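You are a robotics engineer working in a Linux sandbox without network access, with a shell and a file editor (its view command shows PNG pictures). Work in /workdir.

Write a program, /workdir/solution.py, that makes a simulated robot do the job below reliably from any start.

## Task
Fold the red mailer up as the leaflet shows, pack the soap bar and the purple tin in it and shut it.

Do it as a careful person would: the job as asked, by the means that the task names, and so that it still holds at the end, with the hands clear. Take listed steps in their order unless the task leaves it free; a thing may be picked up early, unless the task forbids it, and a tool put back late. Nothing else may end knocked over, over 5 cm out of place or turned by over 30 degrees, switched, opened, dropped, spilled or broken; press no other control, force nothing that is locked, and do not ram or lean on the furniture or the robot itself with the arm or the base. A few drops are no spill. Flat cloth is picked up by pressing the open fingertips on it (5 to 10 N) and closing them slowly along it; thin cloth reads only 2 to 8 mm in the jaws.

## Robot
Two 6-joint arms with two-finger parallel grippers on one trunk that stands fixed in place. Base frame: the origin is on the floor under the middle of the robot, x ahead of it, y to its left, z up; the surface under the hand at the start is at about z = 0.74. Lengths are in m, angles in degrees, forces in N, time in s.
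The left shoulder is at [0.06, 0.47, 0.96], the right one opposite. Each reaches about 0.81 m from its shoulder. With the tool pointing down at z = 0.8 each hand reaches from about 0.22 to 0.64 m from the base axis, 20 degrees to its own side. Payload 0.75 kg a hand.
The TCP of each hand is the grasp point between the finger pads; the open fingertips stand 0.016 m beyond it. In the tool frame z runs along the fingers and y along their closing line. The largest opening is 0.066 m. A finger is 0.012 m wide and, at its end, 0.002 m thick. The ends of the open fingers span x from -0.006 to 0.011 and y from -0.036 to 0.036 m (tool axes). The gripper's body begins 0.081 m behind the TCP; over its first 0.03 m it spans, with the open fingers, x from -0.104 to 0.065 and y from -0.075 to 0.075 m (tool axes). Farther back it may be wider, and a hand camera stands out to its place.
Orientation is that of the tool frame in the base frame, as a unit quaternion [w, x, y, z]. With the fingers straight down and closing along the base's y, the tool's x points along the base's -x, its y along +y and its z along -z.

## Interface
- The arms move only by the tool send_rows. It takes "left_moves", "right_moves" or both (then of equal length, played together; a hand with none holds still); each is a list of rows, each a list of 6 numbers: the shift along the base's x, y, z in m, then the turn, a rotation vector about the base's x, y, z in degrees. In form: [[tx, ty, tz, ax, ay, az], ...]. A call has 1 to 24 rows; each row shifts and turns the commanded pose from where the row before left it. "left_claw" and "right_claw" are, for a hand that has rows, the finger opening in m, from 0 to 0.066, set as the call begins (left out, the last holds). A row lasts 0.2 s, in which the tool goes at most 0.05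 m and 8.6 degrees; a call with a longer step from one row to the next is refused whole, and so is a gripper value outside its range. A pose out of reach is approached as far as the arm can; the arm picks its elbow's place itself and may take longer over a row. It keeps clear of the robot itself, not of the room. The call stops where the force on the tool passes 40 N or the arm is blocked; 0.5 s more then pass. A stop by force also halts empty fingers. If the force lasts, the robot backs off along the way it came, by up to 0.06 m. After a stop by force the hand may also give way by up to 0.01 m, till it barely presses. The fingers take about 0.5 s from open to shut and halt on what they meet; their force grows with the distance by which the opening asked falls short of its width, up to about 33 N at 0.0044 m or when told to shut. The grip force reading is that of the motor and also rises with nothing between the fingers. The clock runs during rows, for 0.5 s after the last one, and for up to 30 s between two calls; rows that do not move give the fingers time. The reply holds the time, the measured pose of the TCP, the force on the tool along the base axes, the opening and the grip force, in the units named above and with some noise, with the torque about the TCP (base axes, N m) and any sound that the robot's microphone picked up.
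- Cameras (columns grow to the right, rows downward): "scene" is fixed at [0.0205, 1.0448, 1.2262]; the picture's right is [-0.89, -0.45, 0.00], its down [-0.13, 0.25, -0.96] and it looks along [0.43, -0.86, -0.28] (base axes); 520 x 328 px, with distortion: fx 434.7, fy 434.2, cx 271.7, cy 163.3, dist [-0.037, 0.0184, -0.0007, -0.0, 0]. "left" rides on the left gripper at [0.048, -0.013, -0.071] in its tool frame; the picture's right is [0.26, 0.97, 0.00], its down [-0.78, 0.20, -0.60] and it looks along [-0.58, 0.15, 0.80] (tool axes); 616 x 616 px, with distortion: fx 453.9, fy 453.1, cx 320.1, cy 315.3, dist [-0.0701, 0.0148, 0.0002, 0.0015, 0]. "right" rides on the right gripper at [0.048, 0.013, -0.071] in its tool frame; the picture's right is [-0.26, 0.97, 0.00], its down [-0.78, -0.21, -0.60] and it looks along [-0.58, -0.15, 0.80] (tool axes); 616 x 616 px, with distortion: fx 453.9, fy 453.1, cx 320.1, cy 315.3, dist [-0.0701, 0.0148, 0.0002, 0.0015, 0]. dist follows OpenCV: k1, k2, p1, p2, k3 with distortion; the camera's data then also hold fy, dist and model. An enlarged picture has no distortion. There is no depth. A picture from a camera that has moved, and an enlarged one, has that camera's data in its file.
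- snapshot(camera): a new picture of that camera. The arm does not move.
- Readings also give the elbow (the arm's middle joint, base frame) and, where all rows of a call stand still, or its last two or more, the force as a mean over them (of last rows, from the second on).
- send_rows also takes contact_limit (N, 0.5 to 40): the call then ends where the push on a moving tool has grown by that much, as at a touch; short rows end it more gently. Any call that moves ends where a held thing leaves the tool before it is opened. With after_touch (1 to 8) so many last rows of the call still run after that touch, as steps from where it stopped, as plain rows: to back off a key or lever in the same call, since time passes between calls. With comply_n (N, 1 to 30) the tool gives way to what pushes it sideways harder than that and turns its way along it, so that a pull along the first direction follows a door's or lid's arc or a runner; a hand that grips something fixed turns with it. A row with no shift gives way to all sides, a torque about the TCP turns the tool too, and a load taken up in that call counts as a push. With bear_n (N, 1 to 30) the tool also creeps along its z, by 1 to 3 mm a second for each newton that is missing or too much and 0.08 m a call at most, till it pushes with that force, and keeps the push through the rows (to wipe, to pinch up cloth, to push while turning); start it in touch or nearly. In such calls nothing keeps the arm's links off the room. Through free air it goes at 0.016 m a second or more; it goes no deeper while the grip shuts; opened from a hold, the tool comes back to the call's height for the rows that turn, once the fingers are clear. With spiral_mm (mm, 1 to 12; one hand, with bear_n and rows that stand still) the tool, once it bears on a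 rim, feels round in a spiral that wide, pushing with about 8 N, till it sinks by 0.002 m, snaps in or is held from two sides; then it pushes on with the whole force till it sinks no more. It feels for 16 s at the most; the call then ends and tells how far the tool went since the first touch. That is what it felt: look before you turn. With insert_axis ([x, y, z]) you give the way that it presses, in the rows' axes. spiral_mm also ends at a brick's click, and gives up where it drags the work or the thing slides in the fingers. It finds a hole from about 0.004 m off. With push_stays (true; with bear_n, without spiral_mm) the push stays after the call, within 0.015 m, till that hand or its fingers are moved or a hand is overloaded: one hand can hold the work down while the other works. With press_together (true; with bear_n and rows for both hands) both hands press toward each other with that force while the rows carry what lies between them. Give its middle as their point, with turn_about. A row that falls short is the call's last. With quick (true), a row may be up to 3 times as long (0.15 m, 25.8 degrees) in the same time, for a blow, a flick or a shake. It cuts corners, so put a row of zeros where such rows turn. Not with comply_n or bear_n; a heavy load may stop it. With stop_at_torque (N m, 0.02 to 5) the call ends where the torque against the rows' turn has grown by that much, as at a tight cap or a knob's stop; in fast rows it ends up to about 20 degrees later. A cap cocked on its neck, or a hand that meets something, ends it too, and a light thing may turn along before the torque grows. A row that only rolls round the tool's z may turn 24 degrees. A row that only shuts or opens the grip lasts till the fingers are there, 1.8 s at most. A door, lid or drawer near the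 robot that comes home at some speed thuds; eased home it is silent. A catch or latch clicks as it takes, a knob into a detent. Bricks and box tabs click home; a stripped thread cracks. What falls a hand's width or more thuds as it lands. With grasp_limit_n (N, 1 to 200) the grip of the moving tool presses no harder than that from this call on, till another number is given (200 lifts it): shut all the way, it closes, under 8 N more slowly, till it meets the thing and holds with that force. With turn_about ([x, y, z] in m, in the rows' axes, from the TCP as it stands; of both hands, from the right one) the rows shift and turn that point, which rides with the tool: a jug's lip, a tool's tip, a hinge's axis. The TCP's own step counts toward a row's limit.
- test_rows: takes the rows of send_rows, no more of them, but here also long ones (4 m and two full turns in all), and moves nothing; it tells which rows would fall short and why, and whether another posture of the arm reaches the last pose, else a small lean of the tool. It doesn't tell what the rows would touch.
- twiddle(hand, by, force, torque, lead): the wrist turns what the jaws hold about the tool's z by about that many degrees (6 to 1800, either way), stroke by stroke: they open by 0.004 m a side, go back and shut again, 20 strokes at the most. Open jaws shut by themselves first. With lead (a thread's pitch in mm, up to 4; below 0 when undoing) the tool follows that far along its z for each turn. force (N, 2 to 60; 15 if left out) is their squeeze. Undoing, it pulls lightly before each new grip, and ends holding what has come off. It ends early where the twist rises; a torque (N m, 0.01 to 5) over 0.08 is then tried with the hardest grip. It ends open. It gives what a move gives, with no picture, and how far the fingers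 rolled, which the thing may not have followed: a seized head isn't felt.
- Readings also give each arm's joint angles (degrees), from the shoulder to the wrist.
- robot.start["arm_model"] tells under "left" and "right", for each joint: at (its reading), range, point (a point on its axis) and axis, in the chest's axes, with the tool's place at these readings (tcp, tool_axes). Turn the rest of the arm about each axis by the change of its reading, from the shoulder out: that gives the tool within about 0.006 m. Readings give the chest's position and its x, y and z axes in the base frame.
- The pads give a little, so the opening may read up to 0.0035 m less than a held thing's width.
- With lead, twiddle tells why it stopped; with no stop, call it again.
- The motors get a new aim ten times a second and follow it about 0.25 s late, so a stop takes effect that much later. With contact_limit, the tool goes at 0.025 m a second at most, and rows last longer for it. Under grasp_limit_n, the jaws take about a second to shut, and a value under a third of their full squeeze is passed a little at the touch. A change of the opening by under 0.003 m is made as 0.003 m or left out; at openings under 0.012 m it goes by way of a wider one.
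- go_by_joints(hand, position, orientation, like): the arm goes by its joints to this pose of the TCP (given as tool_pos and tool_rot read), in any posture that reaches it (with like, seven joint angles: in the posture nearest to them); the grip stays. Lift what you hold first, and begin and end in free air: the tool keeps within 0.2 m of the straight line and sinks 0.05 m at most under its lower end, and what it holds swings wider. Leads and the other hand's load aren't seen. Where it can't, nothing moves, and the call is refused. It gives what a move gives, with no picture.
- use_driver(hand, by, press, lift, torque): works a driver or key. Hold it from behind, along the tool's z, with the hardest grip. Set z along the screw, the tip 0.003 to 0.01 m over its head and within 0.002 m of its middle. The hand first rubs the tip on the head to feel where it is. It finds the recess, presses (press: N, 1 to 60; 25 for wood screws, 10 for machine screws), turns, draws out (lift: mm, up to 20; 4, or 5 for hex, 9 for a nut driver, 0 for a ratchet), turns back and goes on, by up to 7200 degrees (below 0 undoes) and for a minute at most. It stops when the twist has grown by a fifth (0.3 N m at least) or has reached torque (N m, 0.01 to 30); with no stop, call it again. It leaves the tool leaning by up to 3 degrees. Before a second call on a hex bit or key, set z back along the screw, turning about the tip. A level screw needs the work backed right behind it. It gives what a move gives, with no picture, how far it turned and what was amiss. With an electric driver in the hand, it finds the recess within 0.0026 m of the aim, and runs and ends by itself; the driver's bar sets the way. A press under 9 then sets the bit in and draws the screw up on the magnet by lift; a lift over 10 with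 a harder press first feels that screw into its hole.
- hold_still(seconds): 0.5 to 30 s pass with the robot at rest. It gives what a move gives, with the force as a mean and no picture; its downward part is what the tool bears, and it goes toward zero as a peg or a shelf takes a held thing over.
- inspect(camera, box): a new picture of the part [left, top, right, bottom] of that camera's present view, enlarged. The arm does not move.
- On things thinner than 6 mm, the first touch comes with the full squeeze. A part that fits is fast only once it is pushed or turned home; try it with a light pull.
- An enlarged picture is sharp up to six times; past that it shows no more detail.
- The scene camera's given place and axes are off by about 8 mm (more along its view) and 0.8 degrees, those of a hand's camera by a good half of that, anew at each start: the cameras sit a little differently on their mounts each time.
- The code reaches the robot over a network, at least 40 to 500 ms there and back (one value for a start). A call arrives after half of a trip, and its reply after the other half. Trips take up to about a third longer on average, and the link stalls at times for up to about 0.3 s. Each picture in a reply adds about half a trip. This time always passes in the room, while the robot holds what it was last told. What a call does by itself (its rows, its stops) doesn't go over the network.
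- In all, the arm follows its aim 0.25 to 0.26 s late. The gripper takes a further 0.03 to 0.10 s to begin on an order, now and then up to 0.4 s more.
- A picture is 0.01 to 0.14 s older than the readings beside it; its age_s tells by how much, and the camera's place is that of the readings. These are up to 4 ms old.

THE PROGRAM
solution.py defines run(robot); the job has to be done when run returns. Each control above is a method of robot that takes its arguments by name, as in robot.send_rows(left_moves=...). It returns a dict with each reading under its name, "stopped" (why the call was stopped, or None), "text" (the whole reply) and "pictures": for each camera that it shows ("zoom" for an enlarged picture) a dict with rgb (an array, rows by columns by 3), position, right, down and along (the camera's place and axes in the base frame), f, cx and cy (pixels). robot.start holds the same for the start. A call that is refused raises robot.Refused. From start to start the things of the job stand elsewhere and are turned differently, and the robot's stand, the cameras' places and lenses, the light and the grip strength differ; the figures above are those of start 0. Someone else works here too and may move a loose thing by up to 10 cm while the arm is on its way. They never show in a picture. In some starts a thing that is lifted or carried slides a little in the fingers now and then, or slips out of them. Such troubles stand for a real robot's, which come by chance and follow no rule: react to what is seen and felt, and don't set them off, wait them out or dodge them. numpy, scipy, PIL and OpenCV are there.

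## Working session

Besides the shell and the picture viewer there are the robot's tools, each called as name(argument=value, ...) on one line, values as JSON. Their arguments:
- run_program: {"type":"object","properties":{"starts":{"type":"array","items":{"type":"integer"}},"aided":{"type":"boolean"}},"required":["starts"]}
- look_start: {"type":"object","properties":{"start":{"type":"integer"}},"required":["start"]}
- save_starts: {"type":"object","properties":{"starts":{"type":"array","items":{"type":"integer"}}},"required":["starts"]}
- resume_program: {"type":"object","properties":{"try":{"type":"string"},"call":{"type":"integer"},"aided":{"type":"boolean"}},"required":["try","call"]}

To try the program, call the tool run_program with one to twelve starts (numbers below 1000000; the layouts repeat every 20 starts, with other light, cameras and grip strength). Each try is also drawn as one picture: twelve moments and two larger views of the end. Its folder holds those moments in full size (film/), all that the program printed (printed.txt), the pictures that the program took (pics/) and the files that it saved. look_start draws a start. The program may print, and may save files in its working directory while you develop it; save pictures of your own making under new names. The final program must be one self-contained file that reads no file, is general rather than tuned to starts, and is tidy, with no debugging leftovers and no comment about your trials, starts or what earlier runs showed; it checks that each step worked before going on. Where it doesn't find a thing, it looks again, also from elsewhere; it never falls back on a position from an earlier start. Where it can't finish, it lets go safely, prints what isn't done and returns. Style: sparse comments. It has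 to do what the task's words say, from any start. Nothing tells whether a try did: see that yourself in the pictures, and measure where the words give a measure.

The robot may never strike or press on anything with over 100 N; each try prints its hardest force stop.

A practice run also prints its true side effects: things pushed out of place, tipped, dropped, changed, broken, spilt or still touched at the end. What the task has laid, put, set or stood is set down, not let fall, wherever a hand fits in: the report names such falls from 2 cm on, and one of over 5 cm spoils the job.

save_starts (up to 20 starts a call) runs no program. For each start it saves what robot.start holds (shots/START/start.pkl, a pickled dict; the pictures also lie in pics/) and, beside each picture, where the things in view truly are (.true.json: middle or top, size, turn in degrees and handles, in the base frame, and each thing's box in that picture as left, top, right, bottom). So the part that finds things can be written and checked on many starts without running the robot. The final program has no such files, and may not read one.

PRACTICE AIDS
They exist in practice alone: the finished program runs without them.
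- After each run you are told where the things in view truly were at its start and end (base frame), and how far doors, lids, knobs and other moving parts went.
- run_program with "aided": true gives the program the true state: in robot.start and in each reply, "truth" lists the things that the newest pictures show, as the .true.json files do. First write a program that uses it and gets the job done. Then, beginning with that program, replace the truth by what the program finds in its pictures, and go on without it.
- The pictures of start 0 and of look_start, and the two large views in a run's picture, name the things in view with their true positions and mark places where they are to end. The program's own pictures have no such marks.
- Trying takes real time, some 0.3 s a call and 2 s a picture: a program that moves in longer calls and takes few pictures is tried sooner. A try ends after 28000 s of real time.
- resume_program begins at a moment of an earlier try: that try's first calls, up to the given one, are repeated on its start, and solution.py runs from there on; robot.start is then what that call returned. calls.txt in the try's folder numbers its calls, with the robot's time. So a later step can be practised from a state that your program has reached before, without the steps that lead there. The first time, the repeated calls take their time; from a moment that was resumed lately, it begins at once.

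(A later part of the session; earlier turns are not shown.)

```bash
cd /workdir && cat dev/job.py
```

```text
def finger(R, way, opening=OPEN):
    """Place along the closing line of the finger that lies toward `way`."""
    return np.sign(R[:, 1] @ way) * opening / 2


def heel(R, way=UP):
    """How far a fingertip's corner stands out from its middle, along `way`."""
    return 0.0065 * abs(R[:, 0] @ way) + 0.002 * abs(R[:, 1] @ way)


def astride(a, b, along, look):
    """Pose and opening that put the fingertips at `a` and `b`, pointing about `along`."""
    y = unit(b - a)
    z = unit(along - y * (along @ y))
    x = np.cross(y, z)
    return at_tip(aim(z, x * np.sign(x @ look)), (a + b) / 2), np.linalg.norm(b - a)


def turned(keys, t):
    """Orientation at `t` between the (t, R) pairs of `keys`."""
    s = np.interp(t, [k[0] for k in keys], np.arange(len(keys)))
    i = min(int(s), len(keys) - 2)
    return blend(pose(keys[i][1]), pose(keys[i + 1][1]), s - i)[:3, :3]


# Views of the flat blank for the left hand (mirrored for the right): fingertip, lean toward, tilt, look toward.
ROUND = [((0.30, 0.27, 1.00), -60, 0, -60), ((0.33, 0.22, 0.99), 0, 0, 10), ((0.40, 0.16, 0.84), -110, 35, 30),
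         ((0.38, 0.20, 0.85), -90, 45, 0), ((0.30, 0.15, 0.83), 0, 8, -25), ((0.36, 0.19, 0.82), -80, 25, -75),
         ((0.38, 0.17, 0.87), 90, 15, -90), ((0.47, 0.17, 0.85), -90, 30, -140), ((0.45, 0.13, 0.85), 0, 18, -175),
         ((0.44, 0.17, 0.90), -90, 40, -150), ((0.40, 0.20, 0.92), -90, 0, -90), ((0.34, 0.25, 0.93), -90, 14, -75)]
BEHIND, ASLANT, PARKED, OVERHEAD = ROUND[-5], ROUND[-3], ROUND[-1], ((0.33, 0.08, 0.97), 0, 0, 0)
SEARCH = ROUND[:2] + [((0.42, 0.27, 0.98), 0, 15, 20), ((0.44, 0.24, 0.97), 0, 0, -60), PARKED, ((0.36, 0.27, 1.0), 0, 5, 170)]
# Spots on the blank, clear of its creases and slots, where a fingertip can slide it.
SPOTS = ([('floor', u, v) for u in (-28, 0, 28) for v in (-50, 0, 50)]
         + [(wall, u, v) for wall, u in (('front', -81), ('back', 81), ('lid', 135), ('lid', 185), ('tuck', 237)) for v in (-50, 0, 50)]
         + [(side + wall, u, s * v) for side, s in (('left', 1), ('right', -1))
            for wall, v in ((' outer', 120), (' inner', 180)) for u in (-25, 0, 25)])
SKIN = np.vstack([lattice(spans, 25) for spans in BODY])


def stance(hand, tip, toward, tilt, look):
    s = hand.sign
    return at_tip(aim(leaning(s * toward, tilt), heading(s * look)), np.array(tip) * (1, s, 1))


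def drawn_back(T, far):
    return shifted(T, -T[:3, 2] * far)


def grasp_pose(place, end, pitch, roll=0):
    """Pose with the fingers across a thing lying at `place`, leaning toward one of its ends."""
    length = place[:3, 0] * end
    return at_tip(rot(length, roll) @ aim(length * np.tan(np.radians(pitch)) - UP, -length), place[:3, 3] + UP * 0.007)


class Job:
    def __init__(self, robot):
        self.robot = robot
        self.arms = Arms(robot)
        self.left, self.right = self.arms.hands
        self.box = Mailer(flat_pose(0.37, 0, 0, TABLE))
        self.table = None
        self.holder, self.held_at, self.loose = None, None, {}
        self.peak = {'front': 148.0, 'back': 149.0}
        self.packed, self.lid_home = {}, False
        self.tries, self.patience = 0, 1.0

    def go(self, paths, **how):
        self.arms.move(paths, free=True, **how)
        show(self, 'go', list(paths))
        self.arms.settle(list(paths))

    def travel(self, paths, **how):
        paths = {h: h.route(p if isinstance(p, list) else [p]) for h, p in paths.items()}
        self.arms.move(paths, free=True, **dict(dict(speed=0.22), **how))

    def other(self, hand):
        return self.right if hand is self.left else self.left

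    def park(self, *hands):
        away = [h for h in hands or self.arms.hands if np.abs(gap(h.goal, stance(h, *PARKED))).max() > 0.002]
        if away:
            self.travel({h: stance(h, *PARKED) for h in away}, grip={h: OPEN for h in away}, rest=1)

    def shots(self, *hands):
        shots = [Shot(self.robot.snapshot(camera=h.side)['pictures'][h.side], h) for h in hands or self.arms.hands]
        for shot in shots:
            for part in self.other(shot.hand).parts():
                shot.hide(part)
        keep(self, shots)
        return shots

    def survey(self):
        """Look at the flat blank from all round, calibrate both arms on it and map the table."""
        box, hands = self.box, self.arms.hands
        self.travel({h: pose(aim(-UP, heading(-h.sign * 45)), (0.3, h.sign * 0.33, 1.0)) for h in hands}, speed=0.15)
        for _ in range(3):
            shots = []
            for view in ROUND:
                self.travel({h: stance(h, *view) for h in hands}, rest=1)
                shots += self.shots()
            box.place = flat_pose(0.37, 0, 0, TABLE)
            search(box, shots[:2] + [Picture(self.robot.snapshot(camera='scene')['pictures']['scene'])], 0.2, 180)
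            good = calibrate(box, shots, hands)
            for h in hands:
                h.goal = h.chain.frames(h.q_goal + h.offset)[0]
                learn_tint(box, shots, h)
            log('good views', [sum(shot.hand is h for shot in good) for h in hands], self.left.offset, self.right.offset)
            if all(sum(shot.hand is h for shot in good) >= 6 for h in hands) and self.in_place(shots[-2:]):
                self.table = Table(box, shots)
                if all(place is not None for place in self.table.items.values()):
                    return
        raise Trouble('the mailer, the soap bar and the tin were not all found')

    def in_place(self, shots):
        """Whether the mailer is still about where it was last seen; if so, its place is brought up to date."""
        box, was = self.box, self.box.place
        share = refine(box, shots, (16, 10, 6, 4), place=0.004)[1]
        judge(self, share, 'glance')
        if share > 0.35 and np.linalg.norm(gap(was, box.place) / (1, 1, 1, 1, 1, 10)) < 0.009:
            return True
        box.place = was
        return False

    def look(self):
        """See where the mailer lies and how its creases stand, with the hands that are free."""
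        hands = [h for h in self.arms.hands if h is not self.holder]
        first, shots = {}, []
        if 'front' in self.loose and self.box.angle['front'] > 60 > self.box.angle['back'] * 6:
            first = {h: stance(h, *ASLANT) for h in hands}
        elif self.box.angle['lid'] > 30:
            first = {h: stance(h, *BEHIND) for h in hands}
        elif self.box.locked:
            first = {h: stance(h, *OVERHEAD) for h in hands if h.side + ' wing' in self.loose}
        if first:
            self.park(*hands)
            self.travel(first, rest=1)
            shots = self.shots(*first)
        self.park(*hands)
        share = track(self.box, shots + self.shots(*hands), self.loose)
        judge(self, share)
        if share < 0.45:
            self.let_go()
            shots = []
            for view in (PARKED, ROUND[0], ROUND[1], PARKED):
                self.travel({h: stance(h, *view) for h in self.arms.hands}, grip={h: OPEN for h in self.arms.hands}, rest=1)
                shots += self.shots()
            share = track(self.box, shots[2:], self.loose)
            judge(self, share)
        if share < 0.3:
            raise Trouble('the mailer cannot be made out')

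    def clearance(self, T, fingers=()):
        """How far the gripper at this pose stays from the mailer and from what stands on the table."""
        points = apply(T, np.vstack([SKIN, *fingers]))
        return min(SHAPE.distance(self.box.frames(), points), self.table.headroom(points), points[:len(SKIN), 2].min() - TABLE)

    def comfort(self, hand, grasp, opening=0.056):
        """How well a grasp suits the arm and the room there is; below zero it will not do."""
        ease = hand.ease(grasp)
        if ease < 3:
            return -1.0
        room = min(self.clearance(T, finger_hulls(opening, 0)) for T in (grasp, drawn_back(grasp, 0.05), drawn_back(grasp, 0.1)))
        return min((min(ease, hand.ease(drawn_back(grasp, 0.1))) - 3) / 20, (room - 0.003) / 0.025, 1.0)

    def best_grasp(self, place, hands, pitches):
        options = [(self.comfort(hand, grasp_pose(place, end, pitch, roll)), abs(roll) / 40 + abs(pitch - 17) / 30, hand, end, pitch, roll)
                   for hand in hands for end in (1, -1) for pitch in pitches for roll in range(-21, 22, 7)]
        options = [option for option in options if option[0] > 0]
        log('grasp', len(options), options and max(options, key=lambda o: o[0] - o[1]))
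        return max(options, key=lambda o: o[0] - o[1])[2:] if options else None

    def find(self, name, empty=()):
        """Look for a thing that is not where it was, from one side of the table and then from further round."""
        within = np.all([self.table.free()] + [~item_patch(place, 0) for place in empty], 0)
        place, shots = None, []
        for view in SEARCH:
            self.travel({h: stance(h, *view) for h in self.arms.hands}, grip={h: OPEN for h in self.arms.hands}, rest=1)
            shots += [without_mailer(shot, self.box) for shot in self.shots()]
            place = find_item(shots[-2:], name, within)
            if place is not None:
                break
        self.park()
        for shot in shots:
            place = find_item([shot], name, within) if place is None else place
        if place is None:
            raise Trouble('the %s was not found' % name)
        self.table.items[name] = place

    def close_in(self, hand, name, end, pitch, roll, sure):
        """Bring the open fingers astride a thing, looking on the way; False if it is not, or does not stay, where it was."""
        items = self.table.items
        for far, within, trust in ((0.055, (0.012, 0.012, 12), 1.0), (0.025, (0.012, 0.007, 7), 0.5)):
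            was = items[name]
            self.go({hand: drawn_back(grasp_pose(was, end, pitch, roll), far)}, grip={hand: 0.058})
            seen = find_item(self.shots(hand), name, self.table.free() & item_patch(was, 0.05))
            checked(self, name, seen)
            if seen is None and sure:
                continue
            items[name] = seen = seen if seen is None or seen[:3, 0] @ was[:3, 0] > 0 else seen @ flat_pose(0, 0, 180)
            if seen is None or (np.abs([*(inv(was) @ seen)[:2, 3], yaw_of(inv(was) @ seen)]) > within).any():
                return False
            items[name] = blend(was, seen, trust)
        self.go({hand: grasp_pose(items[name], end, pitch, roll)}, speed=0.06)
        note(self, 'astride', True)
        return hand.miss()[2] < 0.009

    def pick(self, name, pitches):
        """Take a thing across its width; returns the hand and its pitch, or None where no such grasp fits."""
        arms, items = self.arms, self.table.items
        self.let_go()
        last, empty = None, []
        for _ in range(7):
            if items[name] is None:
                self.find(name, empty)
            sure, last = last is not None and np.linalg.norm(gap(last, items[name])[:3]) < 0.006, items[name]
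            choice = self.best_grasp(items[name], arms.hands, pitches)
            if choice is None:
                return None
            hand, end, pitch, roll = choice
            self.park()
            above = drawn_back(grasp_pose(items[name], end, pitch, roll), 0.1)
            self.travel({hand: above}, grip={hand: 0.058})
            if self.close_in(hand, name, end, pitch, roll, sure):
                arms.move({}, grip={hand: 0}, rest=5, grasp_limit_n=18)
                if hand.width < 0.02:
                    empty, items[name] = empty + [items[name]], None
                self.travel({hand: drawn_back(hand.goal, 0.02)}, speed=0.08)
                note(self, 'held')
                if self.holds(hand):
                    return hand, pitch
                arms.move({}, grip={hand: OPEN}, rest=2, grasp_limit_n=200)
            self.travel({hand: above})
        raise Trouble('the %s could not be picked up' % name)

    def holds(self, hand):
        return 0.037 < hand.width < 0.048

    def set_down(self, hand, down, within=1.0):
        """Lower the thing in the hand until it bears, let go of it and draw back; False if it was lost before."""
        self.go({hand: drawn_back(down, 0.025)})
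        if self.holds(hand):
            self.go({hand: shifted(down, UP * 0.006)}, speed=0.06)
            note(self, 'low', True)
            if hand.miss()[2] > within:
                self.travel({hand: drawn_back(down, 0.06)})
                raise Trouble('something is in the way')
            self.arms.move({hand: down}, push={hand: -UP * 5}, speed=0.03, rest=1)
            note(self, 'down')
        held = self.holds(hand)
        self.arms.move({}, grip={hand: 0.05}, push={hand: (0, 0, 0)}, rest=3, grasp_limit_n=200)
        self.travel({hand: drawn_back(down, 0.1)}, rest=1)
        note(self, 'off', True)
        return held

    def carry(self, hand, name, lane, down):
        """Take the thing in the hand along a lane and set it down at down(); where that fails, put it back."""
        home, lane = drawn_back(hand.goal, -0.02), [hand.goal] + lane
        try:
            self.confirm(self.other(hand))
            self.travel({hand: lane[1:]}, speed=0.15)
            note(self, 'carried')
            self.confirm(self.other(hand))
            if self.holds(hand) and self.set_down(hand, down(), 0.007):
                return
        except Trouble:
            if self.holds(hand) and hand.opening == 0:
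                nearest = np.argmin([np.linalg.norm(T[:3, 3] - hand.goal[:3, 3]) for T in lane])
                self.travel({hand: lane[nearest::-1]}, speed=0.1)
                self.set_down(hand, home)
            raise
        self.table.items[name] = None
        raise Trouble('the %s slipped out of the fingers' % name)

    def draw_near(self, name):
        """Slide a thing that no grasp fits toward open table, under a fingertip."""
        table, place = self.table, self.table.items[name]
        hand = self.left if place[1, 3] > 0 else self.right
        taken = np.any([~table.free(), footprint(self.box, 0.01)] + table.others(name, 0.01), 0)

        def cost(d):
            swept = item_patch(shifted(place, d / 3), 0) | item_patch(shifted(place, d), 0.015)
            return (swept & taken).sum() * 0.002 + np.linalg.norm((place[:3, 3] + d)[:2] - (0.54, hand.sign * 0.23))
        stroke = min((heading(a) * far for a in range(0, 360, 30) for far in (0.035, 0.06)), key=cost)
        tools = [aim(leaning(toward, tilt), heading(look))
                 for toward in (-90, -45, 0, 45, 90) for tilt in (12, 32) for look in (-90, 0, 90, 180)]
        spots = [at_tip(R, place[:3, 3] + UP * (ITEM[2] + heel(R))) for R in tools]
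        ease = [min(self.comfort(hand, spot, 0), self.comfort(hand, shifted(spot, stroke), 0)) for spot in spots]
        log('draw', name, sv(stroke, 3), max(ease), np.argmax(ease))
        if max(ease) < -0.5:
            raise Trouble('the %s is out of reach' % name)
        spot = spots[np.argmax(ease)]
< truncated lines 295-774 >
...st=1)
        shots = self.shots(hand)
        seen = find_item(shots, name, floor, TABLE + BOARD / 1000)
        rows, columns = np.nonzero(without_specks(share_of_views(shots, name, TABLE + 0.025) > 0.5, 3) & floor)
        if seen is None and len(rows) > 40:
            (x, y), size, yaw = cv2.minAreaRect(np.float32(np.c_[columns, rows] * CELL + (AREA[0], AREA[2])))
            seen = flat_pose(x, y, yaw + 90 * (size[1] > size[0]), TABLE)
        log('inside', name, None if seen is None else (sv((inv(box.place) @ seen)[:2, 3] * 1000), yaw_of(inv(box.place) @ seen)))
        if seen is not None:
            self.packed[name] = inv(box.place) @ seen
        return seen is not None

    def free_slot(self, side):
        """Where on the box's floor the next thing has room, or else on top of the first."""
        if not self.packed:
            return side * 27, 0
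        first = next(iter(self.packed.values()))
        across = apply(first, block(ITEM))[:, 1] * 1000
        v = min(across.min() - 33, -27) if first[1, 3] > 0 else max(across.max() + 33, 27)
        return (v, 0) if abs(v) < 44 else (np.clip(first[1, 3] * 1000, -27, 27), ITEM[2] * 1000)

    def pack(self, name):
        box, items = self.box, self.table.items
        self.let_go()
        for thing in ITEMS:
            if items[thing] is None and (thing == name or self.tries > 1):
                self.park()
                self.lies_inside(self.left, thing)
        if name in self.packed:
            return
        taken = self.pick(name, (17,))
        if taken is None:
            return self.set_aside(name, self.table.needed(box, [box.place]))
        hand, s = taken[0], taken[0].sign
        v, w = self.free_slot(s)
        lane = [self.over_box(*p) for p in ((-5, s * 265, 44), (-12, s * 165, 46), (-14, s * 128, 80), (-11, v, 80))]
        self.carry(hand, name, [shifted(hand.goal, UP * 0.018)] + lane, lambda: self.over_box(5, v, w + BOARD + 7))
        items[name] = None
        if not self.lies_inside(hand, name):
            self.packed[name] = flat_pose(0.005, v / 1000, 0)

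    def clamp(self, hand):
        """Hold the box by a finished side wall."""
        if self.holder is hand:
            return
        self.let_go()
        self.park()

        def spot():
            return at_tip(self.box.tool(0, 18, 180), self.box.at(-27, hand.sign * 85, 44))
        self.travel({hand: drawn_back(spot(), 0.06)}, grip={hand: 0.03})
        self.confirm(self.other(hand))
        self.go({hand: spot()})
        self.arms.move({}, grip={hand: 0}, rest=3)
        self.arms.move({}, push={hand: -UP * 5})
        self.holder, self.held_at = hand, 'wall'
        note(self, 'clamp')
        self.confirm(self.other(hand))

    def crease(self, hand, flap, spot, axes, peak):
        """Pinch a flap of the lid and twist it about its crease."""
        box, arms = self.box, self.arms
        self.clamp(self.other(hand))

        def place(a):
            angles = {flap: a, 'lid': -a / 18}
            return at_tip(box.frame(flap, angles)[:3, :3] @ axes, box.at(*spot, BOARD / 2, flap, angles))
        self.enter(hand, place(box.angle[flap]), OPEN, 0.06)
        note(self, 'astride', True)
        arms.move({}, grip={hand: 0}, rest=3)
        self.expect = {SHORT[flap]: 1}
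        self.swing(hand, place, np.linspace(box.angle[flap], peak, 4))
        arms.wait(8)
        state(self)
        hand.trim = np.zeros(3)
        arms.move({hand: [place(peak * t) for t in (0.85, 0.7, 0.58)]})
        note(self, 'back', **{SHORT[flap]: peak * .58})
        self.release(hand, 0.06)
        note(self, 'off', True)
        box.angle[flap] = 0.58 * peak

    def crease_tuck(self, hand):
        self.crease(hand, 'tuck', (242, hand.sign * 54), aim(heading(-hand.sign * 106), (-1, 0, 0)), 100)

    def crease_wing(self, hand):
        self.crease(hand, hand.side + ' wing', (176, hand.sign * 107), aim(heading(-hand.sign * 143), (1, 0, 0)), 85)

    def overfold(self, hand, flap, spot, along, look, stops):
        """One finger sweeps a flap of the lid over; past square the other one backs the lid, and they squeeze."""
        box, arms = self.box, self.arms
        self.clamp(self.other(hand))
        lid = box.frame('lid', {'lid': -3})

        def place(a):
            front = box.at(*spot, 0, flap, {flap: a, 'lid': -3})
            depth = apply(inv(lid), front)[2] if a > 92 else 0.038
            return astride(front - lid[:3, 2] * depth, front, lid[:3, :3] @ along, lid[:3, :3] @ look)
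        stops = (box.angle[flap] - 32,) + stops
        self.enter(hand, *place(stops[0]), 0.07)
        note(self, 'behind', True)
        for first, last in zip(stops, stops[1:]):
            arms.move({hand: [place(a)[0] for a in np.linspace(first, last, 4)[1:]]}, grip={hand: place(last)[1]}, speed=0.04)
            hand.catch_up(gain=0.6)
            near(self, 'at %d' % last, hand, 0, last in (90, stops[-1]), **{SHORT[flap]: last})
        arms.wait(10)
        state(self)
        hand.trim = np.zeros(3)
        for a in np.array([0.87, 0.7, 0.5]) * stops[-1]:
            arms.move({hand: place(a)[0]}, grip={hand: place(a)[1]})
            near(self, 'back %d' % a, hand, 0, False, **{SHORT[flap]: max(a, stops[-1] * .6)})
        self.travel({hand: drawn_back(hand.goal, 0.06)})
        note(self, 'off', True)
        box.angle[flap] = 0.5 * stops[-1] + 17

    def fold_tuck(self, hand):
        self.overfold(hand, 'tuck', (251, hand.sign * 24), heading(180 + hand.sign * 34), (0, hand.sign, 0), (65, 90, 106, 121))

    def fold_wing(self, hand):
        self.overfold(hand, hand.side + ' wing', (172, hand.sign * 113), heading(-hand.sign * 102), (1, 0, 0), (65, 90, 110, 130, 143, 152))

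    def on_lid(self, a, tuck=None, opening=OPEN):
        """Pose and opening with one finger behind the lid and the other before it, or on the tuck flap."""
        box = self.box
        behind = box.at(np.interp(a, (0, 50), (195, 186)), 8, -1, 'lid', {'lid': a})
        ahead = behind + box.way(-opening, 0, 0) if tuck is None else box.at(241, 8, -1, 'tuck', {'lid': a, 'tuck': tuck})
        return astride(behind, ahead, box.way(*leaning(90, 19)), box.way(0, 1, 0))

    def tuck_in(self, hand):
        """Push the lid over with one finger while the other steers the tuck flap behind the front wall."""
        box, arms, now = self.box, self.arms, min(self.box.angle['lid'], 60)
        start = self.on_lid(now - 8)[0]
        self.travel({hand: shifted(start, UP * 0.04)}, grip={hand: OPEN})
        self.go({hand: start})
        note(self, 'behind', True)
        y = finger(start[:3, :3], box.way(1, 0, 0))
        self.expect = {'lid': 1}
        self.swing(hand, lambda a: self.on_lid(a)[0], [now - 8] + [a for a in (15, 32, 42) if a > now], y)
        goal, opening = self.on_lid(max(now, 46), 45)
        hand.trim = np.zeros(3)
        for width in np.linspace(OPEN, opening, 3):
            arms.move({hand: shifted(goal, -goal[:3, 1] * np.sign(y) * (width - opening) / 2)}, grip={hand: width}, speed=0.06)
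        near(self, 'astride', hand, 0, True, lid=46)
        for a, tuck in ((47, 70), (48, 90), (50, 108), (62, 108), (73, 106)):
            goal, opening = self.on_lid(max(now, a), tuck)
            arms.move({hand: goal}, grip={hand: opening}, push={hand: -UP * max(a - 50, 0) / 12}, speed=0.04, rest=1)
            hand.catch_up(gain=0.6)
            near(self, 'guide %d' % a, hand, 0, True, lid=a, tuck=max(tuck, 74))
        y *= opening / OPEN
        tips = {t: apply(self.on_lid(73 + 7 * t, None, opening)[0], TIP + (0, y, 0)) for t in np.arange(1, 6) / 5}
        arms.move({hand: [at_tip(blend(goal, start, t)[:3, :3], p, y) for t, p in tips.items()]}, speed=0.06)
        near(self, 'upright', hand, y, True, lid=81)

    def shut(self):
        """Shut the lid against the left fingers, and keep it pressed down until its crease has given."""
        box, arms, hand = self.box, self.arms, self.right
        self.let_go()
        self.look()
        stop = at_tip(box.tool(-69, 52, 18), box.at(-68, 44, 41))
        lane = [shifted(stop, box.way(-0.02, 0.08, 0.06)), shifted(stop, box.way(-0.012, 0, 0))]
        self.travel({self.left: lane}, grip={self.left: 0})
        self.go({self.left: stop})
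        if box.angle['lid'] < 70:
            self.tuck_in(hand)
        else:
            self.enter(hand, self.on_lid(box.angle['lid'] - 8, None, 0.036)[0], 0.036, 0.05)
        box.angle.update({'lid': 91, 'tuck': 88})
        for a, force in ((87, 6), (92, 12)):
            arms.move({hand: self.on_lid(a, None, hand.opening)[0]}, push={hand: -UP * force}, speed=0.03, rest=1)
            near(self, 'shut', hand, 0, True, lid=a, tuck=90)
        arms.wait(15)
        self.lid_home = hand.miss()[2] < 0.009
        state(self)
        self.withdraw(hand, UP * 0.03)
        note(self, 'off', True)
        self.park(hand)
        self.travel({self.left: lane[::-1]})
        arms.wait(8)
        note(self, 'later', True)

    def astray(self, patience):
        """Whether the mailer lies too far from the work place; half folded it is harder to move."""
        off = gap(self.box.place, self.table.work)
        slack = patience * (2.3 if self.box.angle['front'] > 10 and not self.box.locked else 1)
        return self.box.angle['lid'] < 30 and (np.linalg.norm(off[:3]) > 0.009 * slack or abs(np.degrees(off[5])) > 3.5 * slack)

    def plan(self):
        """The steps: what each does, how, the creases it may move and their ranges, and how to tell that it is done."""
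        a, L, R = self.box.angle, self.left, self.right

        def ears(wall):
            return {'%s %s ear' % (side, wall): (-36, 4) for side in SIDES}

        def among(done, name):
            return lambda: name in done

        def beyond(crease, angle):
            return lambda: a[crease] > angle * (1 - 0.025 * max(self.tries - 1, 0))
        yield 'raise the front wall', (self.start_front,), {'front': (0, 60)}, beyond('front', 15)
        yield 'fold the front wall', (self.fold_front,), {'front': (10, 100), **ears('front')}, beyond('front', 82.5)
        yield 'raise the right wing', (self.start_wing,), {'right wing': (0, 50)}, beyond('right wing', 18)
        yield 'raise the back wall', (self.lift_back,), {'back': (0, 70), 'right wing': (0, 50)}, beyond('back', 38)
        yield 'fold the back wall', (self.fold_back,), {'back': (30, 100), **ears('back')}, beyond('back', 83.5)
        for hand in (R, L):
            for wall in ('back', 'front'):
                ear = '%s %s ear' % (hand.side, wall)
                yield 'fold the ' + ear, (self.fold_ear, hand, wall), {wall: (56, 100), ear: (-60, 110)}, beyond(ear, 80)
        yield 'stand the front wall', (self.stand_front,), {'front': (60, 96)}, beyond('front', 81)
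        yield ('stand the back wall', (self.stand_back,), {'back': (60, 96), 'right wing': (-20, 36)},
               lambda: a['back'] > 81 and a['right wing'] < 12)
        for hand in (L, R):
            outer, inner = hand.side + ' outer', hand.side + ' inner'
            yield 'raise the %s flap' % hand.side, (self.start_side, hand), {inner: (0, 50)}, beyond(inner, 11)
            yield 'stand the %s wall' % hand.side, (self.lift_side, hand), {outer: (0, 70), inner: (0, 50)}, beyond(outer, 38)
            yield 'lock the %s wall' % hand.side, (self.roll_side, hand), {outer: (42, 94)}, among(self.box.locked, outer)
        for name in ITEMS:
            yield 'pack the ' + name, (self.pack, name), {}, among(self.packed, name)
        yield 'crease the tuck flap', (self.crease_tuck, R), {'tuck': (0, 80)}, beyond('tuck', 45)
        for hand in (R, L):
            wing = hand.side + ' wing'
            yield 'crease the ' + wing, (self.crease_wing, hand), {wing: (-10, 70)}, beyond(wing, 38)
            yield 'fold the ' + wing, (self.fold_wing, hand), {wing: (40, 110)}, beyond(wing, 84)
        yield 'fold the tuck flap', (self.fold_tuck, L), {'tuck': (40, 100)}, beyond('tuck', 69)
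        yield 'shut the lid', (self.shut,), {'lid': (0, 96), 'tuck': (50, 100)}, lambda: self.lid_home and a['lid'] > 85.5 - self.tries

    def in_the_way(self):
        if 'right outer' in self.box.locked:
            return None
        for name, place in self.table.items.items():
            if place is None:
                self.let_go()
                self.find(name)
        needed = self.table.needed(self.box, self.table.way_to_work(self.box))
        return next(((name, needed) for name, place in self.table.items.items() if (needed & item_patch(place, -0.004)).any()), None)

    def back_off(self):
        """Let go of whatever the fingers have and draw them back, the hand that holds the mailer last."""
        for hand in sorted(self.arms.hands, key=lambda h: h is self.holder):
            hand.trim = np.zeros(3)
            opening = hand.width if hand.width < 0.001 else min(hand.width + 0.016, OPEN)
            try:
                self.arms.move({}, grip={hand: opening}, push={hand: (0, 0, 0)}, rest=2, grasp_limit_n=200)
                if hand.tip()[2] < 0.9:
                    self.travel({hand: drawn_back(hand.goal, 0.07)}, speed=0.1)
            except (Trouble, self.robot.Refused):
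                hand.resume()
        self.holder = None

    def attempt(self, action, *arguments):
        """Run an action; where it goes wrong, get the hands clear and return the trouble."""
        try:
            action(*arguments)
        except (Trouble, self.robot.Refused) as trouble:
            log('TROUBLE', trouble)
            self.back_off()
            return trouble

    def advance(self, action, loose):
        """Make room if need be, else bring the mailer to the work place if need be, else try the step."""
        self.loose, blocked = {}, self.in_the_way()
        if blocked:
            self.set_aside(*blocked)
        elif self.astray(max(self.patience - 0.5, min(self.patience, 1))):
            self.patience += 0.25
            self.drag() if self.box.locked else self.slide()
        else:
            log('STEP', self.stage, self.tries or '')
            self.loose, self.tries = loose, self.tries + 1
            action[0](*action[1:])

    def do(self, what, action, loose, done):
        """Go on with a step until a look shows it done."""
        self.stage = what
        self.tries, self.patience = 0, 1.0
        self.left.strength = self.right.strength = 1.0
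        for _ in range(24):
            if done() or self.tries == 7:
                break
            if self.tries == 2 and self.loose and not self.packed:
                self.table.items = dict.fromkeys(ITEMS)
            if isinstance(self.attempt(self.advance, action, loose), OutOfReach) and self.loose:
                self.patience = 0.3
            if self.attempt(self.look):
                self.look()
        if not done():
            raise Trouble('could not ' + what)

    def finish(self):
        self.attempt(self.let_go)
        self.attempt(self.park)
```

```bash
cd /workdir && sed -n 292,540p dev/job.py
```

```text
        if max(ease) < -0.5:
            raise Trouble('the %s is out of reach' % name)
        spot = spots[np.argmax(ease)]
        self.park()
        self.travel({hand: drawn_back(spot, 0.1)}, grip={hand: 0})
        table.items[name] = None
        self.pin(hand, spot, 7)
        note(self, 'on it')
        self.arms.move({hand: shifted(hand.goal, stroke)}, push={hand: hand.push + 3 * unit(stroke)}, speed=0.04, rest=1)
        note(self, 'drawn')
        self.lift_off(hand)

    def set_aside(self, name, needed):
        """Put a thing where it is out of the way and easy to take."""
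        table = self.table
        taken = self.pick(name, (17, 5, 30, 42))
        if taken is None:
            return self.draw_near(name)
        hand, pitch = taken
        for place in table.resting_places(np.any([needed] + table.others(name, 0.03), 0), hand.sign):
            ease, end = max((min(self.comfort(hand, grasp_pose(place, end, p)) for p in {17, pitch}), end) for end in (1, -1))
            if ease > 0.3:
                break
        else:
            place, end = table.items[name], np.sign(table.items[name][:3, 0] @ hand.goal[:3, 2])
        down = grasp_pose(place, end, pitch)
        log('aside', name, sv(place[:3, 3], 3), yaw_of(place))
        self.carry(hand, name, [shifted(hand.goal, UP * 0.017), drawn_back(down, 0.038)], lambda: down)
        table.items[name] = place

    def slide(self):
        """One stroke of the mailer toward the work place, under two fingertips."""
        box, arms = self.box, self.arms
        way = self.table.way_to_work(box)
        way = way[:1 + (len(way) - 1) // int(abs(wrap(yaw_of(way[-1]) - yaw_of(way[0]))) / 50 + 1)]
        spots = np.array([(u, v, BOARD) for panel, u, v in SPOTS if box.frame(panel)[2, 2] > 0.998])
        tracks = np.array([apply(place, spots / 1000) for place in way])
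        tools = {h: aim(leaning(-h.sign * 90, 20), heading(0)) for h in arms.hands}
        knuckles = np.vstack([hull[hull[:, 2] < 0] for hull in finger_hulls(0, 0)] + [SKIN])

        def strain(hand):
            stretch = np.linalg.norm(tracks - 0.22 * tools[hand][:, 2] - hand.chain.point[0], axis=2)
            room = np.array([SHAPE.distance(box.frames(), apply(at_tip(tools[hand], p), knuckles)) for p in tracks[0]])
            worst = np.max([stretch - 0.53, 0.3 - tracks[..., 0], tracks[..., 0] - 0.48,
                            0.025 - read_map(self.table.inland, tracks), 0 * stretch], (0, 1))
            return worst + 10 * np.maximum(0.008 - room, 0)
        apart = (tracks[:, :, None, 1] - tracks[:, None, :, 1]).min(0)
        cost = strain(self.left)[:, None] + strain(self.right) + 3 * np.maximum(0.15 - apart, 0) + 0.08 * np.abs(apart - 0.33)
        chosen = dict(zip(arms.hands, np.unravel_index(cost.argmin(), cost.shape)))
        log('slide', [sv(spots[k], 0) for k in chosen.values()], 'cost %.3f' % cost.min(), sv(way[-1][:2, 3], 3), '%.1f' % yaw_of(way[-1]))
        self.hold(self.left, *spots[chosen[self.left], :2], tools[self.left], 17)
        spot = self.spot(*spots[chosen[self.right], :2], tools[self.right])
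        self.travel({self.right: drawn_back(spot, 0.08)}, grip={self.right: 0})
        self.pin(self.right, spot, 17)
        paths, pushes = {}, {}
        for h, k in chosen.items():
            line, onward = tracks[1:, k] - tracks[0, k], unit(tracks[-1, k] - tracks[-2, k] + 1e-9)
            # The fingertips creep on the card, so they go a little farther than it should.
            line = np.vstack([line, line[-1] + onward * min(0.15 * np.linalg.norm(line[-1]) + 0.001, 0.012)])
            paths[h], pushes[h] = [shifted(h.goal, d) for d in line], h.push * np.interp(h.force[2], (24, 32), (1, 0.7)) + 5 * onward
        arms.move(paths, push=pushes, speed=0.06, rest=1)
        note(self, 'slid')
        self.holder = None
        self.lift_off(*arms.hands)
        box.place = way[-1]

    def drag(self):
        """Take the box back to the work place by a finished wall."""
        hand = self.holder if self.holder and self.held_at == 'wall' else self.left
        self.clamp(hand)
        self.go({hand: self.table.work @ inv(self.box.place) @ hand.goal}, speed=0.05)
        self.box.place = self.table.work

    def bear(self, hand, goal, force, y=0.0):
        """Press a fingertip down at `goal`. Easing off would let the joints' friction take the push away."""
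        self.arms.move({hand: goal}, push={hand: -UP * force}, speed=0.04, rest=1)
        short = hand.miss(y)[2]
        if short < -0.001 or hand.force[2] > 31:
            self.arms.move({hand: shifted(hand.goal, UP * short)}, speed=0.04, rest=1)

    def hold(self, hand, u, v, R, force=16):
        """Pin the mailer down with shut fingers, while the other hand's camera watches that it has not been moved."""
        if self.holder is hand and self.held_at == (u, v):
            return
        self.let_go()
        self.park()
        self.travel({hand: shifted(drawn_back(self.spot(u, v, R), 0.08), UP * 0.012)}, grip={hand: 0})
        self.confirm(self.other(hand))
        self.pin(hand, self.spot(u, v, R), force)
        self.holder, self.held_at = hand, (u, v)
        self.confirm(self.other(hand))

    def spot(self, u, v, R):
        return at_tip(R, self.box.at(u, v, BOARD) + UP * heel(R))

    def pin(self, hand, spot, force):
        self.go({hand: shifted(spot, UP * 0.008)})
        self.bear(hand, spot, force)

    def confirm(self, hand):
        if not self.in_place(self.shots(hand)):
            raise Trouble('the mailer has moved')

    def lift_off(self, *hands):
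        for h in hands:
            h.trim = np.zeros(3)
        self.arms.move({h: shifted(h.goal, UP * 0.012) for h in hands}, push={h: (0, 0, 0) for h in hands}, speed=0.05)
        self.travel({h: drawn_back(h.goal, 0.08) for h in hands})

    def let_go(self):
        hand, self.holder = self.holder, None
        if hand and self.held_at == 'wall':
            self.arms.move({}, grip={hand: 0.026}, push={hand: (0, 0, 0)}, rest=2)
            self.travel({hand: drawn_back(hand.goal, 0.06)})
        elif hand:
            self.lift_off(hand)

    def press(self, hand, force):
        """Push harder until the arm reads this force from below."""
        for _ in range(3):
            if hand.force[2] < force - 2:
                self.arms.move({}, push={hand: hand.push - UP * min((force - hand.force[2]) / 2, 4)}, rest=2)

    def prise(self, hand, edge, R, stops, force, stay, fade=1.0):
        """Take a flat flap up by friction on its cut edge; edge(a) gives the edge and the way it faces at angle a."""
        arms, holder = self.arms, self.other(hand)
        point, out = edge(0)
        y = finger(R, out)
        R = min((rot(R[:, 1], lean) @ R for lean in (0, -5, 5, -10, 10)), key=lambda R: max(hand.stretch(at_tip(R, point, y)), 0.574))
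        start = at_tip(R, point + out * 0.006 + UP * (heel(R) - 0.0018), y)
        self.travel({hand: shifted(start, UP * 0.06)}, grip={hand: OPEN})
        self.go({hand: shifted(start, UP * 0.006)})
        note(self, 'over')
        self.bear(hand, start, 10, y)
        near(self, 'down', hand, y)
        level, held = hand.tip(y)[2], holder.push
        arms.move({hand: shifted(hand.goal, -out * 0.007 - UP * 0.001)}, speed=0.02, rest=1,
                  push={hand: -out * (force + 2) - UP * np.interp(hand.force[2], (13, 21), (11, 5)), holder: held + out * (force - 8)})
        near(self, 'in', hand, y)
        way = out
        for first, last in zip((0,) + stops, stops):
            if hand.miss(y) @ way < -0.016:
                break
            path = []
            for a in np.linspace(first, last, 4)[1:]:
                p, way = edge(a)
                path.append(at_tip(R, p - way * 0.002 + UP * (level - point[2]), y))
            lift = np.cross(way, np.cross(UP, out))
            arms.move({hand: path}, push={hand: -way * force * np.interp(last, (20, 50), (1, fade)) + lift * 2}, speed=0.03)
            hand.catch_up(y, lift)
            near(self, 'at %d' % last, hand, y, last == stops[-1], **{k: v * last for k, v in self.expect.items()})
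        arms.wait(stay)
        state(self)
        hand.trim = np.zeros(3)
        arms.move({hand: shifted(hand.goal, way * 0.008)}, push={hand: (0, 0, 0), holder: held}, speed=0.05)
        note(self, 'off', **{k: v * stops[-1] * .4 for k, v in self.expect.items()})

    def swing(self, hand, place, stops, y=0.0, push=None, speed=0.05):
        """Follow place(a) through the angles of `stops`."""
        for first, last in zip(stops, stops[1:]):
            path = [place(a) for a in np.linspace(first, last, int(abs(last - first) / 6) + 2)[1:]]
            self.arms.move({hand: path}, push={hand: push(last)} if push else None, speed=speed)
            hand.catch_up(y, unit(apply(path[-1], TIP + (0, y, 0)) - apply(path[-2], TIP + (0, y, 0))))
            near(self, 'at %d' % last, hand, y, last == stops[-1], **{k: v * last for k, v in self.expect.items()})

    def bottom_out(self, hand, goal, wall, y, facing):
        """Keep a wall pressed over at `goal`, where its ears already bear on the side flaps, while the crease creeps."""
        way, force = self.box.frame(wall, {wall: facing})[:3, 2], 6.0
        for _ in range(7):
            self.arms.move({hand: goal}, push={hand: way * force}, speed=0.03, rest=6)
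            force = np.clip(force - np.clip(hand.miss(y) @ way * 1200, -3.5, 3.5), 0, 17)
            near(self, 'hard %.0f' % force, hand, y)

    def enter(self, hand, start, opening, far):
        self.travel({hand: drawn_back(start, far)}, grip={hand: opening})
        self.go({hand: start})

    def ease_back(self, hand, path):
        hand.trim = np.zeros(3)
        self.arms.move({hand: path}, push={hand: (0, 0, 0)})

    def release(self, hand, far):
        self.arms.move({}, grip={hand: 0.025}, rest=2)
        self.travel({hand: drawn_back(hand.goal, far)})

    def withdraw(self, hand, way, far=0.05):
        hand.trim = np.zeros(3)
        self.arms.move({hand: shifted(hand.goal, way)}, push={hand: (0, 0, 0)}, speed=0.06)
        self.travel({hand: shifted(hand.goal, -hand.goal[:3, 2] * far)})

    def edge(self, panel, u, v, out):
        def place(a):
            T = self.box.frame(panel, {panel: a})
            return apply(T, np.array([u, v, BOARD / 2]) / 1000), T[:3, :3] @ (out[0], out[1], 0)
        return place

    def hold_for_front(self):
        self.hold(self.left, 28, 50, self.box.tool(-130, 39, 23), 23)

    def start_front(self):
        self.hold_for_front()
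        self.expect = {'F': 1}
        self.prise(self.right, self.edge('front', -108.5, 26, (-1, 0)), self.box.tool(0, 7, 90), (6, 16, 28, 42), 14, 3)
        self.withdraw(self.right, UP * 0.005, 0.03)
        self.box.angle['front'] = 25

    def fold_front(self):
        """Hook a finger under the front wall and fold it well past upright, so that it springs back to stand."""
        box, hand, now = self.box, self.right, self.box.angle['front']
        self.hold_for_front()
        keys = [(10, box.tool(35, 16, 92)), (70, box.tool(60, 12, 70)), (140, box.tool(70, 22, 65))]
        y = finger(keys[0][1], box.way(-1, 0, 0))

        def place(a):
            R, A = turned(keys, a), {'front': a}
            low = box.at(-108.5, -22, 0, 'front', A)
            low = low + R[:, 2] * min(0.014, low[2] - box.at(0, 0, 4)[2])
            return at_tip(R, low + (box.at(-96, -22, -1, 'front', A) - low) * np.interp(a, (65, 95), (0, 1)), y)

        def push(a):
            axes = box.frame('front', {'front': a})[:3, :3]
            return axes[:, 0] * np.interp(a, (50, 80), (4, 0)) + axes[:, 2] * (1 + a / 45)
        self.press(self.left, 23)
        if now > 70:
            self.peak['front'] += min((85.5 - now) / 0.6, 7)
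        first = max(12, now - 22)
        start = shifted(place(first), box.way(-0.004, 0, 0))
        self.travel({hand: shifted(start, UP * 0.05)}, grip={hand: OPEN})
        self.go({hand: start})
        near(self, 'down', hand, y)
        self.arms.move({hand: place(first)}, push={hand: push(0) * 0.7}, speed=0.03)
        near(self, 'under', hand, y)
        self.expect = {'F': 1}
        self.swing(hand, place, [first] + [a for a in (30, 50, 70, 95, 120, 135) if a > first + 5], y, push)
        self.bottom_out(hand, place(self.peak['front']), 'front', y, 155)
        self.withdraw(hand, UP * 0.03 + box.way(-0.02, 0, 0))
        note(self, 'off', True, F=85)
        self.let_go()
        box.angle.update({'front': 85, 'left front ear': -8, 'right front ear': -8})

    def start_wing(self):
        box = self.box
        self.hold(self.left, 160, 40, box.tool(-70, 36, 4))
        self.expect = {'rW': 1}
        self.prise(self.right, self.edge('right wing', 162, -122, (0, -1)), box.tool(90, 8, 0), (7, 20, 35, 52), 9, 3)
        self.withdraw(self.right, UP * 0.005)
        self.let_go()
        box.angle['right wing'] = 28
```

```bash
cd /workdir && sed -n 540,778p dev/job.py
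```

```text
    def on_wing(self, hand, angles, skew, u=163, v=98):
        """Pose with the fingers astride the lid wing, pointing at its crease."""
        wing = hand.side + ' wing'
        R = self.box.frame(wing, angles)[:3, :3] @ rot(UP, -hand.sign * skew) @ aim((0, -hand.sign, 0), (-1, 0, 0))
        return at_tip(R, self.box.at(u, hand.sign * v, BOARD / 2, wing, angles))

    def lift_back(self):
        """Raise the back wall and the lid by the right wing."""
        box, hand = self.box, self.right
        self.hold(self.left, -14, 8, box.tool(-53, 19, 177))
        skew = max((14, 10, 7), key=lambda skew: min(hand.ease(self.on_wing(hand, {'back': 0, 'right wing': 38}, skew, 170)), 10))

        def place(a):
            return self.on_wing(hand, {'back': a, 'right wing': np.interp(a, (15, 60, 97), (38, 24, 18))}, skew, 170)
        R = self.on_wing(hand, {'back': 0, 'right wing': 35}, skew)[:3, :3]
        y = finger(R, -UP)
        start = at_tip(R, box.at(170, -130, 6), y)
        self.travel({hand: shifted(start, UP * 0.05)}, grip={hand: OPEN})
        self.go({hand: start})
        note(self, 'beside', True)
        self.arms.move({hand: at_tip(R, box.at(170, -101, 6), y)}, speed=0.04)
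        near(self, 'under', hand, y, True, rW=30)
        for opening in (0.044, 0.022):
            self.arms.move({hand: blend(hand.goal, place(8), 0.4)}, grip={hand: opening}, speed=0.04)
        self.arms.move({hand: place(8)}, grip={hand: 0}, speed=0.04, rest=3)
        near(self, 'pinched', hand, 0, True, B=8, rW=38)
        self.expect = {'B': 1}
        self.swing(hand, place, (8, 25, 50, 75, 97), 0, lambda a: box.frame('back', {'back': a})[:3, 2] * a / 40)
        self.arms.wait(6)
        state(self)
        hand.trim = np.zeros(3)
        self.arms.move({hand: [place(80), place(57)]}, push={hand: (0, 0, 0)}, speed=0.1)
        note(self, 'back', B=57, rW=26)
        self.arms.move({}, grip={hand: 0.025}, rest=2)
        self.travel({hand: drawn_back(hand.goal, 0.05)})
        note(self, 'off', True)
        self.let_go()
        box.angle['back'] = 51

    def hold_left_flap(self, force=16):
        self.hold(self.left, -17, 127, self.box.tool(-85, 38, 120), force)

    def fold_back(self):
        box, hand, now = self.box, self.right, self.box.angle['back']
        self.hold_left_flap(20)
        keys = [(50, box.tool(111, 67, 98)), (110, box.tool(140, 50, 138))]

        def place(a):
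            u, v = np.interp(a, (130, 142), (126, 108)), np.interp(a, (50, 95), (-68, -62))
            return at_tip(turned(keys, a), box.at(u, v, -4, 'lid', {'back': a}))
        if now > 70:
            self.peak['back'] += min((86.5 - now) / 0.6, 7)
        self.enter(hand, place(now - 8), 0, 0.08)
        note(self, 'beside', True)
        self.expect = {'B': 1}
        stops = [now - 8] + [a for a in (75, 100, 118, 130, 136, 142) if a > now]
        self.swing(hand, place, stops, 0, lambda a: box.frame('back', {'back': a})[:3, 2] * a / 45)
        self.bottom_out(hand, place(self.peak['back']), 'back', 0, 170)
        self.ease_back(hand, [place(a) for a in (130, 115, 100, 85, 72)])
        note(self, 'back', B=85)
        self.withdraw(hand, box.way(0, -0.01, 0), 0.07)
        note(self, 'off', True)
        self.let_go()
        box.angle.update({'back': 86, 'left back ear': -8, 'right back ear': -8})

    def fold_ear(self, hand, wall):
        box, s, end = self.box, hand.sign, 1 if wall == 'back' else -1
        ear = '%s %s ear' % (hand.side, wall)
        now = min(box.angle[ear], 60)
        self.hold(self.other(hand), 0, -s * 118, box.tool(s * 90, 30, 0))
        tools = ((-105, 47, -100), (-79, 59, -57)) if end > 0 else ((-92, 43, -20), (-99, 51, 20))
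        keys = [(a, box.tool(s * toward, tilt, s * look)) for a, (toward, tilt, look) in zip((0, 148), tools)]

        def place(a):
            # Bearing low and rising keeps the wall from leaning in, which would jam the ear on the floor.
            height = np.interp(a, (now - 10, max(60, now + 20), 120), (8, 19, 23))
            return at_tip(turned(keys, a), box.at(end * (54 + height), s * 123, -4, ear, {ear: a, wall: np.interp(a, (0, 70), (78, 68))}))
        away = -box.frame(ear, {ear: now})[:3, 2]
        self.enter(hand, shifted(place(now - 10), away * (0.016, 0.016, 0) + UP * 0.002), 0, 0.07)
        note(self, 'beside')
        self.expect = {SHORT[ear]: 1}
        stops = [now - 10] + [a for a in (20, 45, 70, 95, 120, 140, 152) if a > now + 5]
        self.arms.move({hand: place(now - 10)}, speed=0.05)
        self.swing(hand, place, stops, 0, lambda a: box.frame(ear, {ear: a})[:3, 2] * a / 90)
        self.arms.wait(8)
        state(self)
        self.ease_back(hand, [place(a) for a in (135, 120, 105, 90, 75)])
        self.withdraw(hand, box.way(0, s * 0.01, 0), 0.09)
        note(self, 'off', True, **{SHORT[ear]: 88})
        box.angle.update({ear: 90, wall: 72})

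    def stand_front(self):
        """Folding the ears lets the walls sag; push the front one up again."""
        box, hand = self.box, self.right
        self.hold_left_flap()

        def place(a):
            return at_tip(box.tool(62, 18, 72), box.at(-101, -30, -3, 'front', {'front': a}))
        self.enter(hand, place(box.angle['front'] - 14), 0, 0.08)
        note(self, 'beside')
        self.expect = {'F': 1}
        self.swing(hand, place, (box.angle['front'] - 14, 85, 95), 0, lambda a: box.frame('front', {'front': a})[:3, 2] * a / 30)
        self.arms.wait(2)
        self.ease_back(hand, [place(84), place(70)])
        note(self, 'back', F=85)
        self.withdraw(hand, box.way(0, -0.01, 0), 0.08)
        box.angle['front'] = 85

    def stand_back(self):
        """Stand the back wall up again by the right wing, and bend that straight."""
        box, hand = self.box, self.right
        self.hold_left_flap()

        def place(a, wing):
            return self.on_wing(hand, {'back': a, 'right wing': wing}, 18, 168)
        self.enter(hand, place(box.angle['back'], box.angle['right wing'] - 6), OPEN, 0.06)
        note(self, 'astride', True)
        self.arms.move({}, grip={hand: 0}, rest=3)
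        self.arms.move({hand: [place(88, 10), place(92, -10), place(94, -24)]}, speed=0.05)
        near(self, 'bent', hand, 0, True, B=94, rW=-24)
        self.arms.wait(5)
        self.arms.move({hand: place(87, 0)}, speed=0.05)
        near(self, 'eased', hand, 0, False, B=86, rW=0)
        self.release(hand, 0.05)
        note(self, 'off', True)
        self.let_go()
        box.angle.update({'back': 86, 'right wing': 0})

    def jaws(self, s, lower, upper, lean=25.5):
        """Pose and opening that put the fingertips at these (v, w) beside the side wall `s`, the hand leaning clear of the lid."""
        box = self.box
        a, b = box.at(-1, s * lower[0], lower[1]), box.at(-1, s * upper[0], upper[1])
        tilt = np.degrees(np.arctan2(upper[1] - lower[1], lower[0] - upper[0]))
        R = box.tool(-s * 90, tilt, 0)
        pitch = np.interp(tilt, (0, 12, 34), (lean, lean - 6.5, 0)) * np.sign(np.cross(R[:, 1], R[:, 2]) @ box.way(1, 0, 0))
        return at_tip(rot(R[:, 1], pitch) @ R, (a + b) / 2), np.linalg.norm(a - b)

    def hold_floor(self, hand):
        self.hold(hand, -9, hand.sign * 22, self.box.tool(-hand.sign * 45, 16, hand.sign * 89))

    def start_side(self, hand):
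        s, inner = hand.sign, hand.side + ' inner'
        self.hold_floor(self.other(hand))
        self.expect = {SHORT[inner]: 1}
        self.prise(hand, self.edge(inner, -10, s * 202.5, (0, s)), self.box.tool(-s * 90, 7, 0), (7, 20, 36, 52), 9, 2, 0.65)
        self.withdraw(hand, UP * 0.005 + self.box.way(0, s * 0.015, 0), 0.03)
        self.box.angle[inner] = 22

    def lift_side(self, hand):
        """Slip a finger under the raised end of the side flap and stand the outer wall up."""
        s, side, box = hand.sign, hand.side + ' ', self.box
        self.hold_floor(self.other(hand))
        keys = [(20, box.tool(-s * 90, 50, 0)), (90, box.tool(-s * 90, 48, 0))]
        y = finger(keys[0][1], -UP)
        start = at_tip(keys[0][1], box.at(-10, s * 203, 6), y)
        self.travel({hand: shifted(start, box.way(0, s * 0.01, 0.04))}, grip={hand: OPEN})
        self.go({hand: start})
        note(self, 'beside', True)
        self.arms.move({hand: at_tip(keys[0][1], box.at(-10, s * 160, 8), y)}, push={hand: box.way(0, -s * 1, 0)}, speed=0.04)
        near(self, 'wedge', hand, y, True, **{side[0] + 'O': 10, side[0] + 'I': 30})

        def place(a):
            angles = {side + 'outer': a, side + 'top': 4, side + 'inner': 29}
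            return at_tip(turned(keys, a), box.at(-10, s * 163, -1, side + 'inner', angles), y)
        self.expect = {side[0] + 'O': 1}
        self.swing(hand, place, (2, 18, 50, 80, 94), y, lambda a: box.frame(side + 'outer', {side + 'outer': a})[:3, 2] * a / 45)
        self.arms.wait(5)
        state(self)
        self.ease_back(hand, [place(70), place(45)])
        note(self, 'back', **{side[0] + 'O': 50})
        self.withdraw(hand, box.way(0, s * 0.01, 0), 0.09)
        note(self, 'off', True)
        box.angle[side + 'outer'] = 50

    def roll_side(self, hand):
        s, side, box, arms = hand.sign, hand.side + ' ', self.box, self.arms
        # Angles of the three creases, how far out the upper finger bears, and where the lower one is.
        keys = np.array([(40, 0, 25, 10, 165, 22), (92, 3, 28, 10, 100, 36), (92, 45, 32, 10, 93, 35), (92, 88, 35, 10, 91, 34),
                         (90, 90, 48, 24, 91, 32), (90, 88, 62, 36, 91, 22), (90, 88, 66, 47, 91, 12)], float)

        def place(t):
            outer, top, inner, far, v, w = (np.interp(t, range(len(keys)), column) for column in keys.T)
            angles = {side + 'outer': outer, side + 'top': top, side + 'inner': inner}
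            upper = apply(inv(box.place), box.at(0, s * (150 + far), 0, side + 'inner', angles)) * 1000
            return self.jaws(s, (v, w), (s * upper[1], upper[2])), box.frame(side + 'inner', angles)[:3, 2], angles
        self.hold_floor(self.other(hand))
        (start, opening), _, _ = place(0)
        clicks = arms.clicks
        self.travel({hand: shifted(start, box.way(0, s * 0.03, 0.03))}, grip={hand: opening})
        self.go({hand: start})
        note(self, 'open', True)
        for t in (0.5, 1, 1.5, 2, 2.5, 3, 3.5, 4, 4.5, 5, 6):
            (goal, opening), way, angles = place(t)
            push = way * np.interp(t, (0, 1, 1.5, 3, 4, 5), (1, 3, 6, 6, 3, 0)) * (UP if t > 2.7 else 1)
            arms.move({hand: goal}, grip={hand: opening}, push={hand: push}, speed=0.05)
            hand.catch_up(0, gain=0.5)
            near(self, 'roll %.1f' % t, hand, 0, t in (1, 2, 3, 4, 5), **{SHORT[k]: a for k, a in angles.items()})
            if t == (3 if self.tries == 1 else 4):
                box.angle.update({side + 'outer': 54, side + 'top': 56, side + 'inner': 36})
                self.let_go()
                self.park(self.other(hand))
                near(self, 'alone', hand)
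        hand.trim = np.zeros(3)
        for again in range(3):
            if again:
                arms.move({hand: goal}, grip={hand: opening}, rest=2)
            for width, lean in ((22, 25.5), (16, 25.5), (11, 24), (0, 22.5)):
                pinch = self.jaws(s, (90, 14 - again), (90 - max(width, 10), 14 - again), lean)[0]
                arms.move({hand: pinch}, grip={hand: width / 1000}, rest=2)
                near(self, 'pinch', hand, 0, width == 0, **{side[0] + 'T': 90, side[0] + 'I': 90})
            if hand.width < 0.014:
                break
        for limit in (8, 5, 3):
            arms.move({hand: shifted(hand.goal, -UP * 0.003)}, grip={hand: 0}, push={hand: -UP * 14}, rest=3, grasp_limit_n=limit)
            near(self, 'ease %d' % limit, hand, 0, True)
            if arms.clicks > clicks:
                home = {side + 'outer': 90, side + 'top': 81, side + 'inner': 98, side + 'front ear': 90, side + 'back ear': 90}
                box.angle.update(home)
                box.locked |= set(home)
                break
        self.ease_back(hand, shifted(hand.goal, UP * (hand.miss()[2] + 0.001)))
        arms.move({}, grip={hand: 0.025}, rest=3, grasp_limit_n=200)
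        near(self, 'open', hand, 0, True)
        self.travel({hand: [shifted(hand.goal, box.way(0, 0, 0.03)), shifted(hand.goal, box.way(-0.018, 0, 0.07))]})
        note(self, 'off', True)

    def over_box(self, u, v, w):
        return at_tip(self.box.tool(0, 17, 180), self.box.at(u, v, w))

    def lies_inside(self, hand, name):
        """Look into the box for a thing, and note where it lies."""
        box, s = self.box, hand.sign
        floor = patch(apply(box.place, block(np.array([0.1, 0.15, 0]))))
        self.travel({hand: self.over_box(-22, s * 27, 106)}, grip={hand: OPEN}, rest=1)
        shots = self.shots(hand)
        seen = find_item(shots, name, floor, TABLE + BOARD / 1000)
        rows, columns = np.nonzero(without_specks(share_of_views(shots, name, TABLE + 0.025) > 0.5, 3) & floor)
        if seen is None and len(rows) > 40:
```

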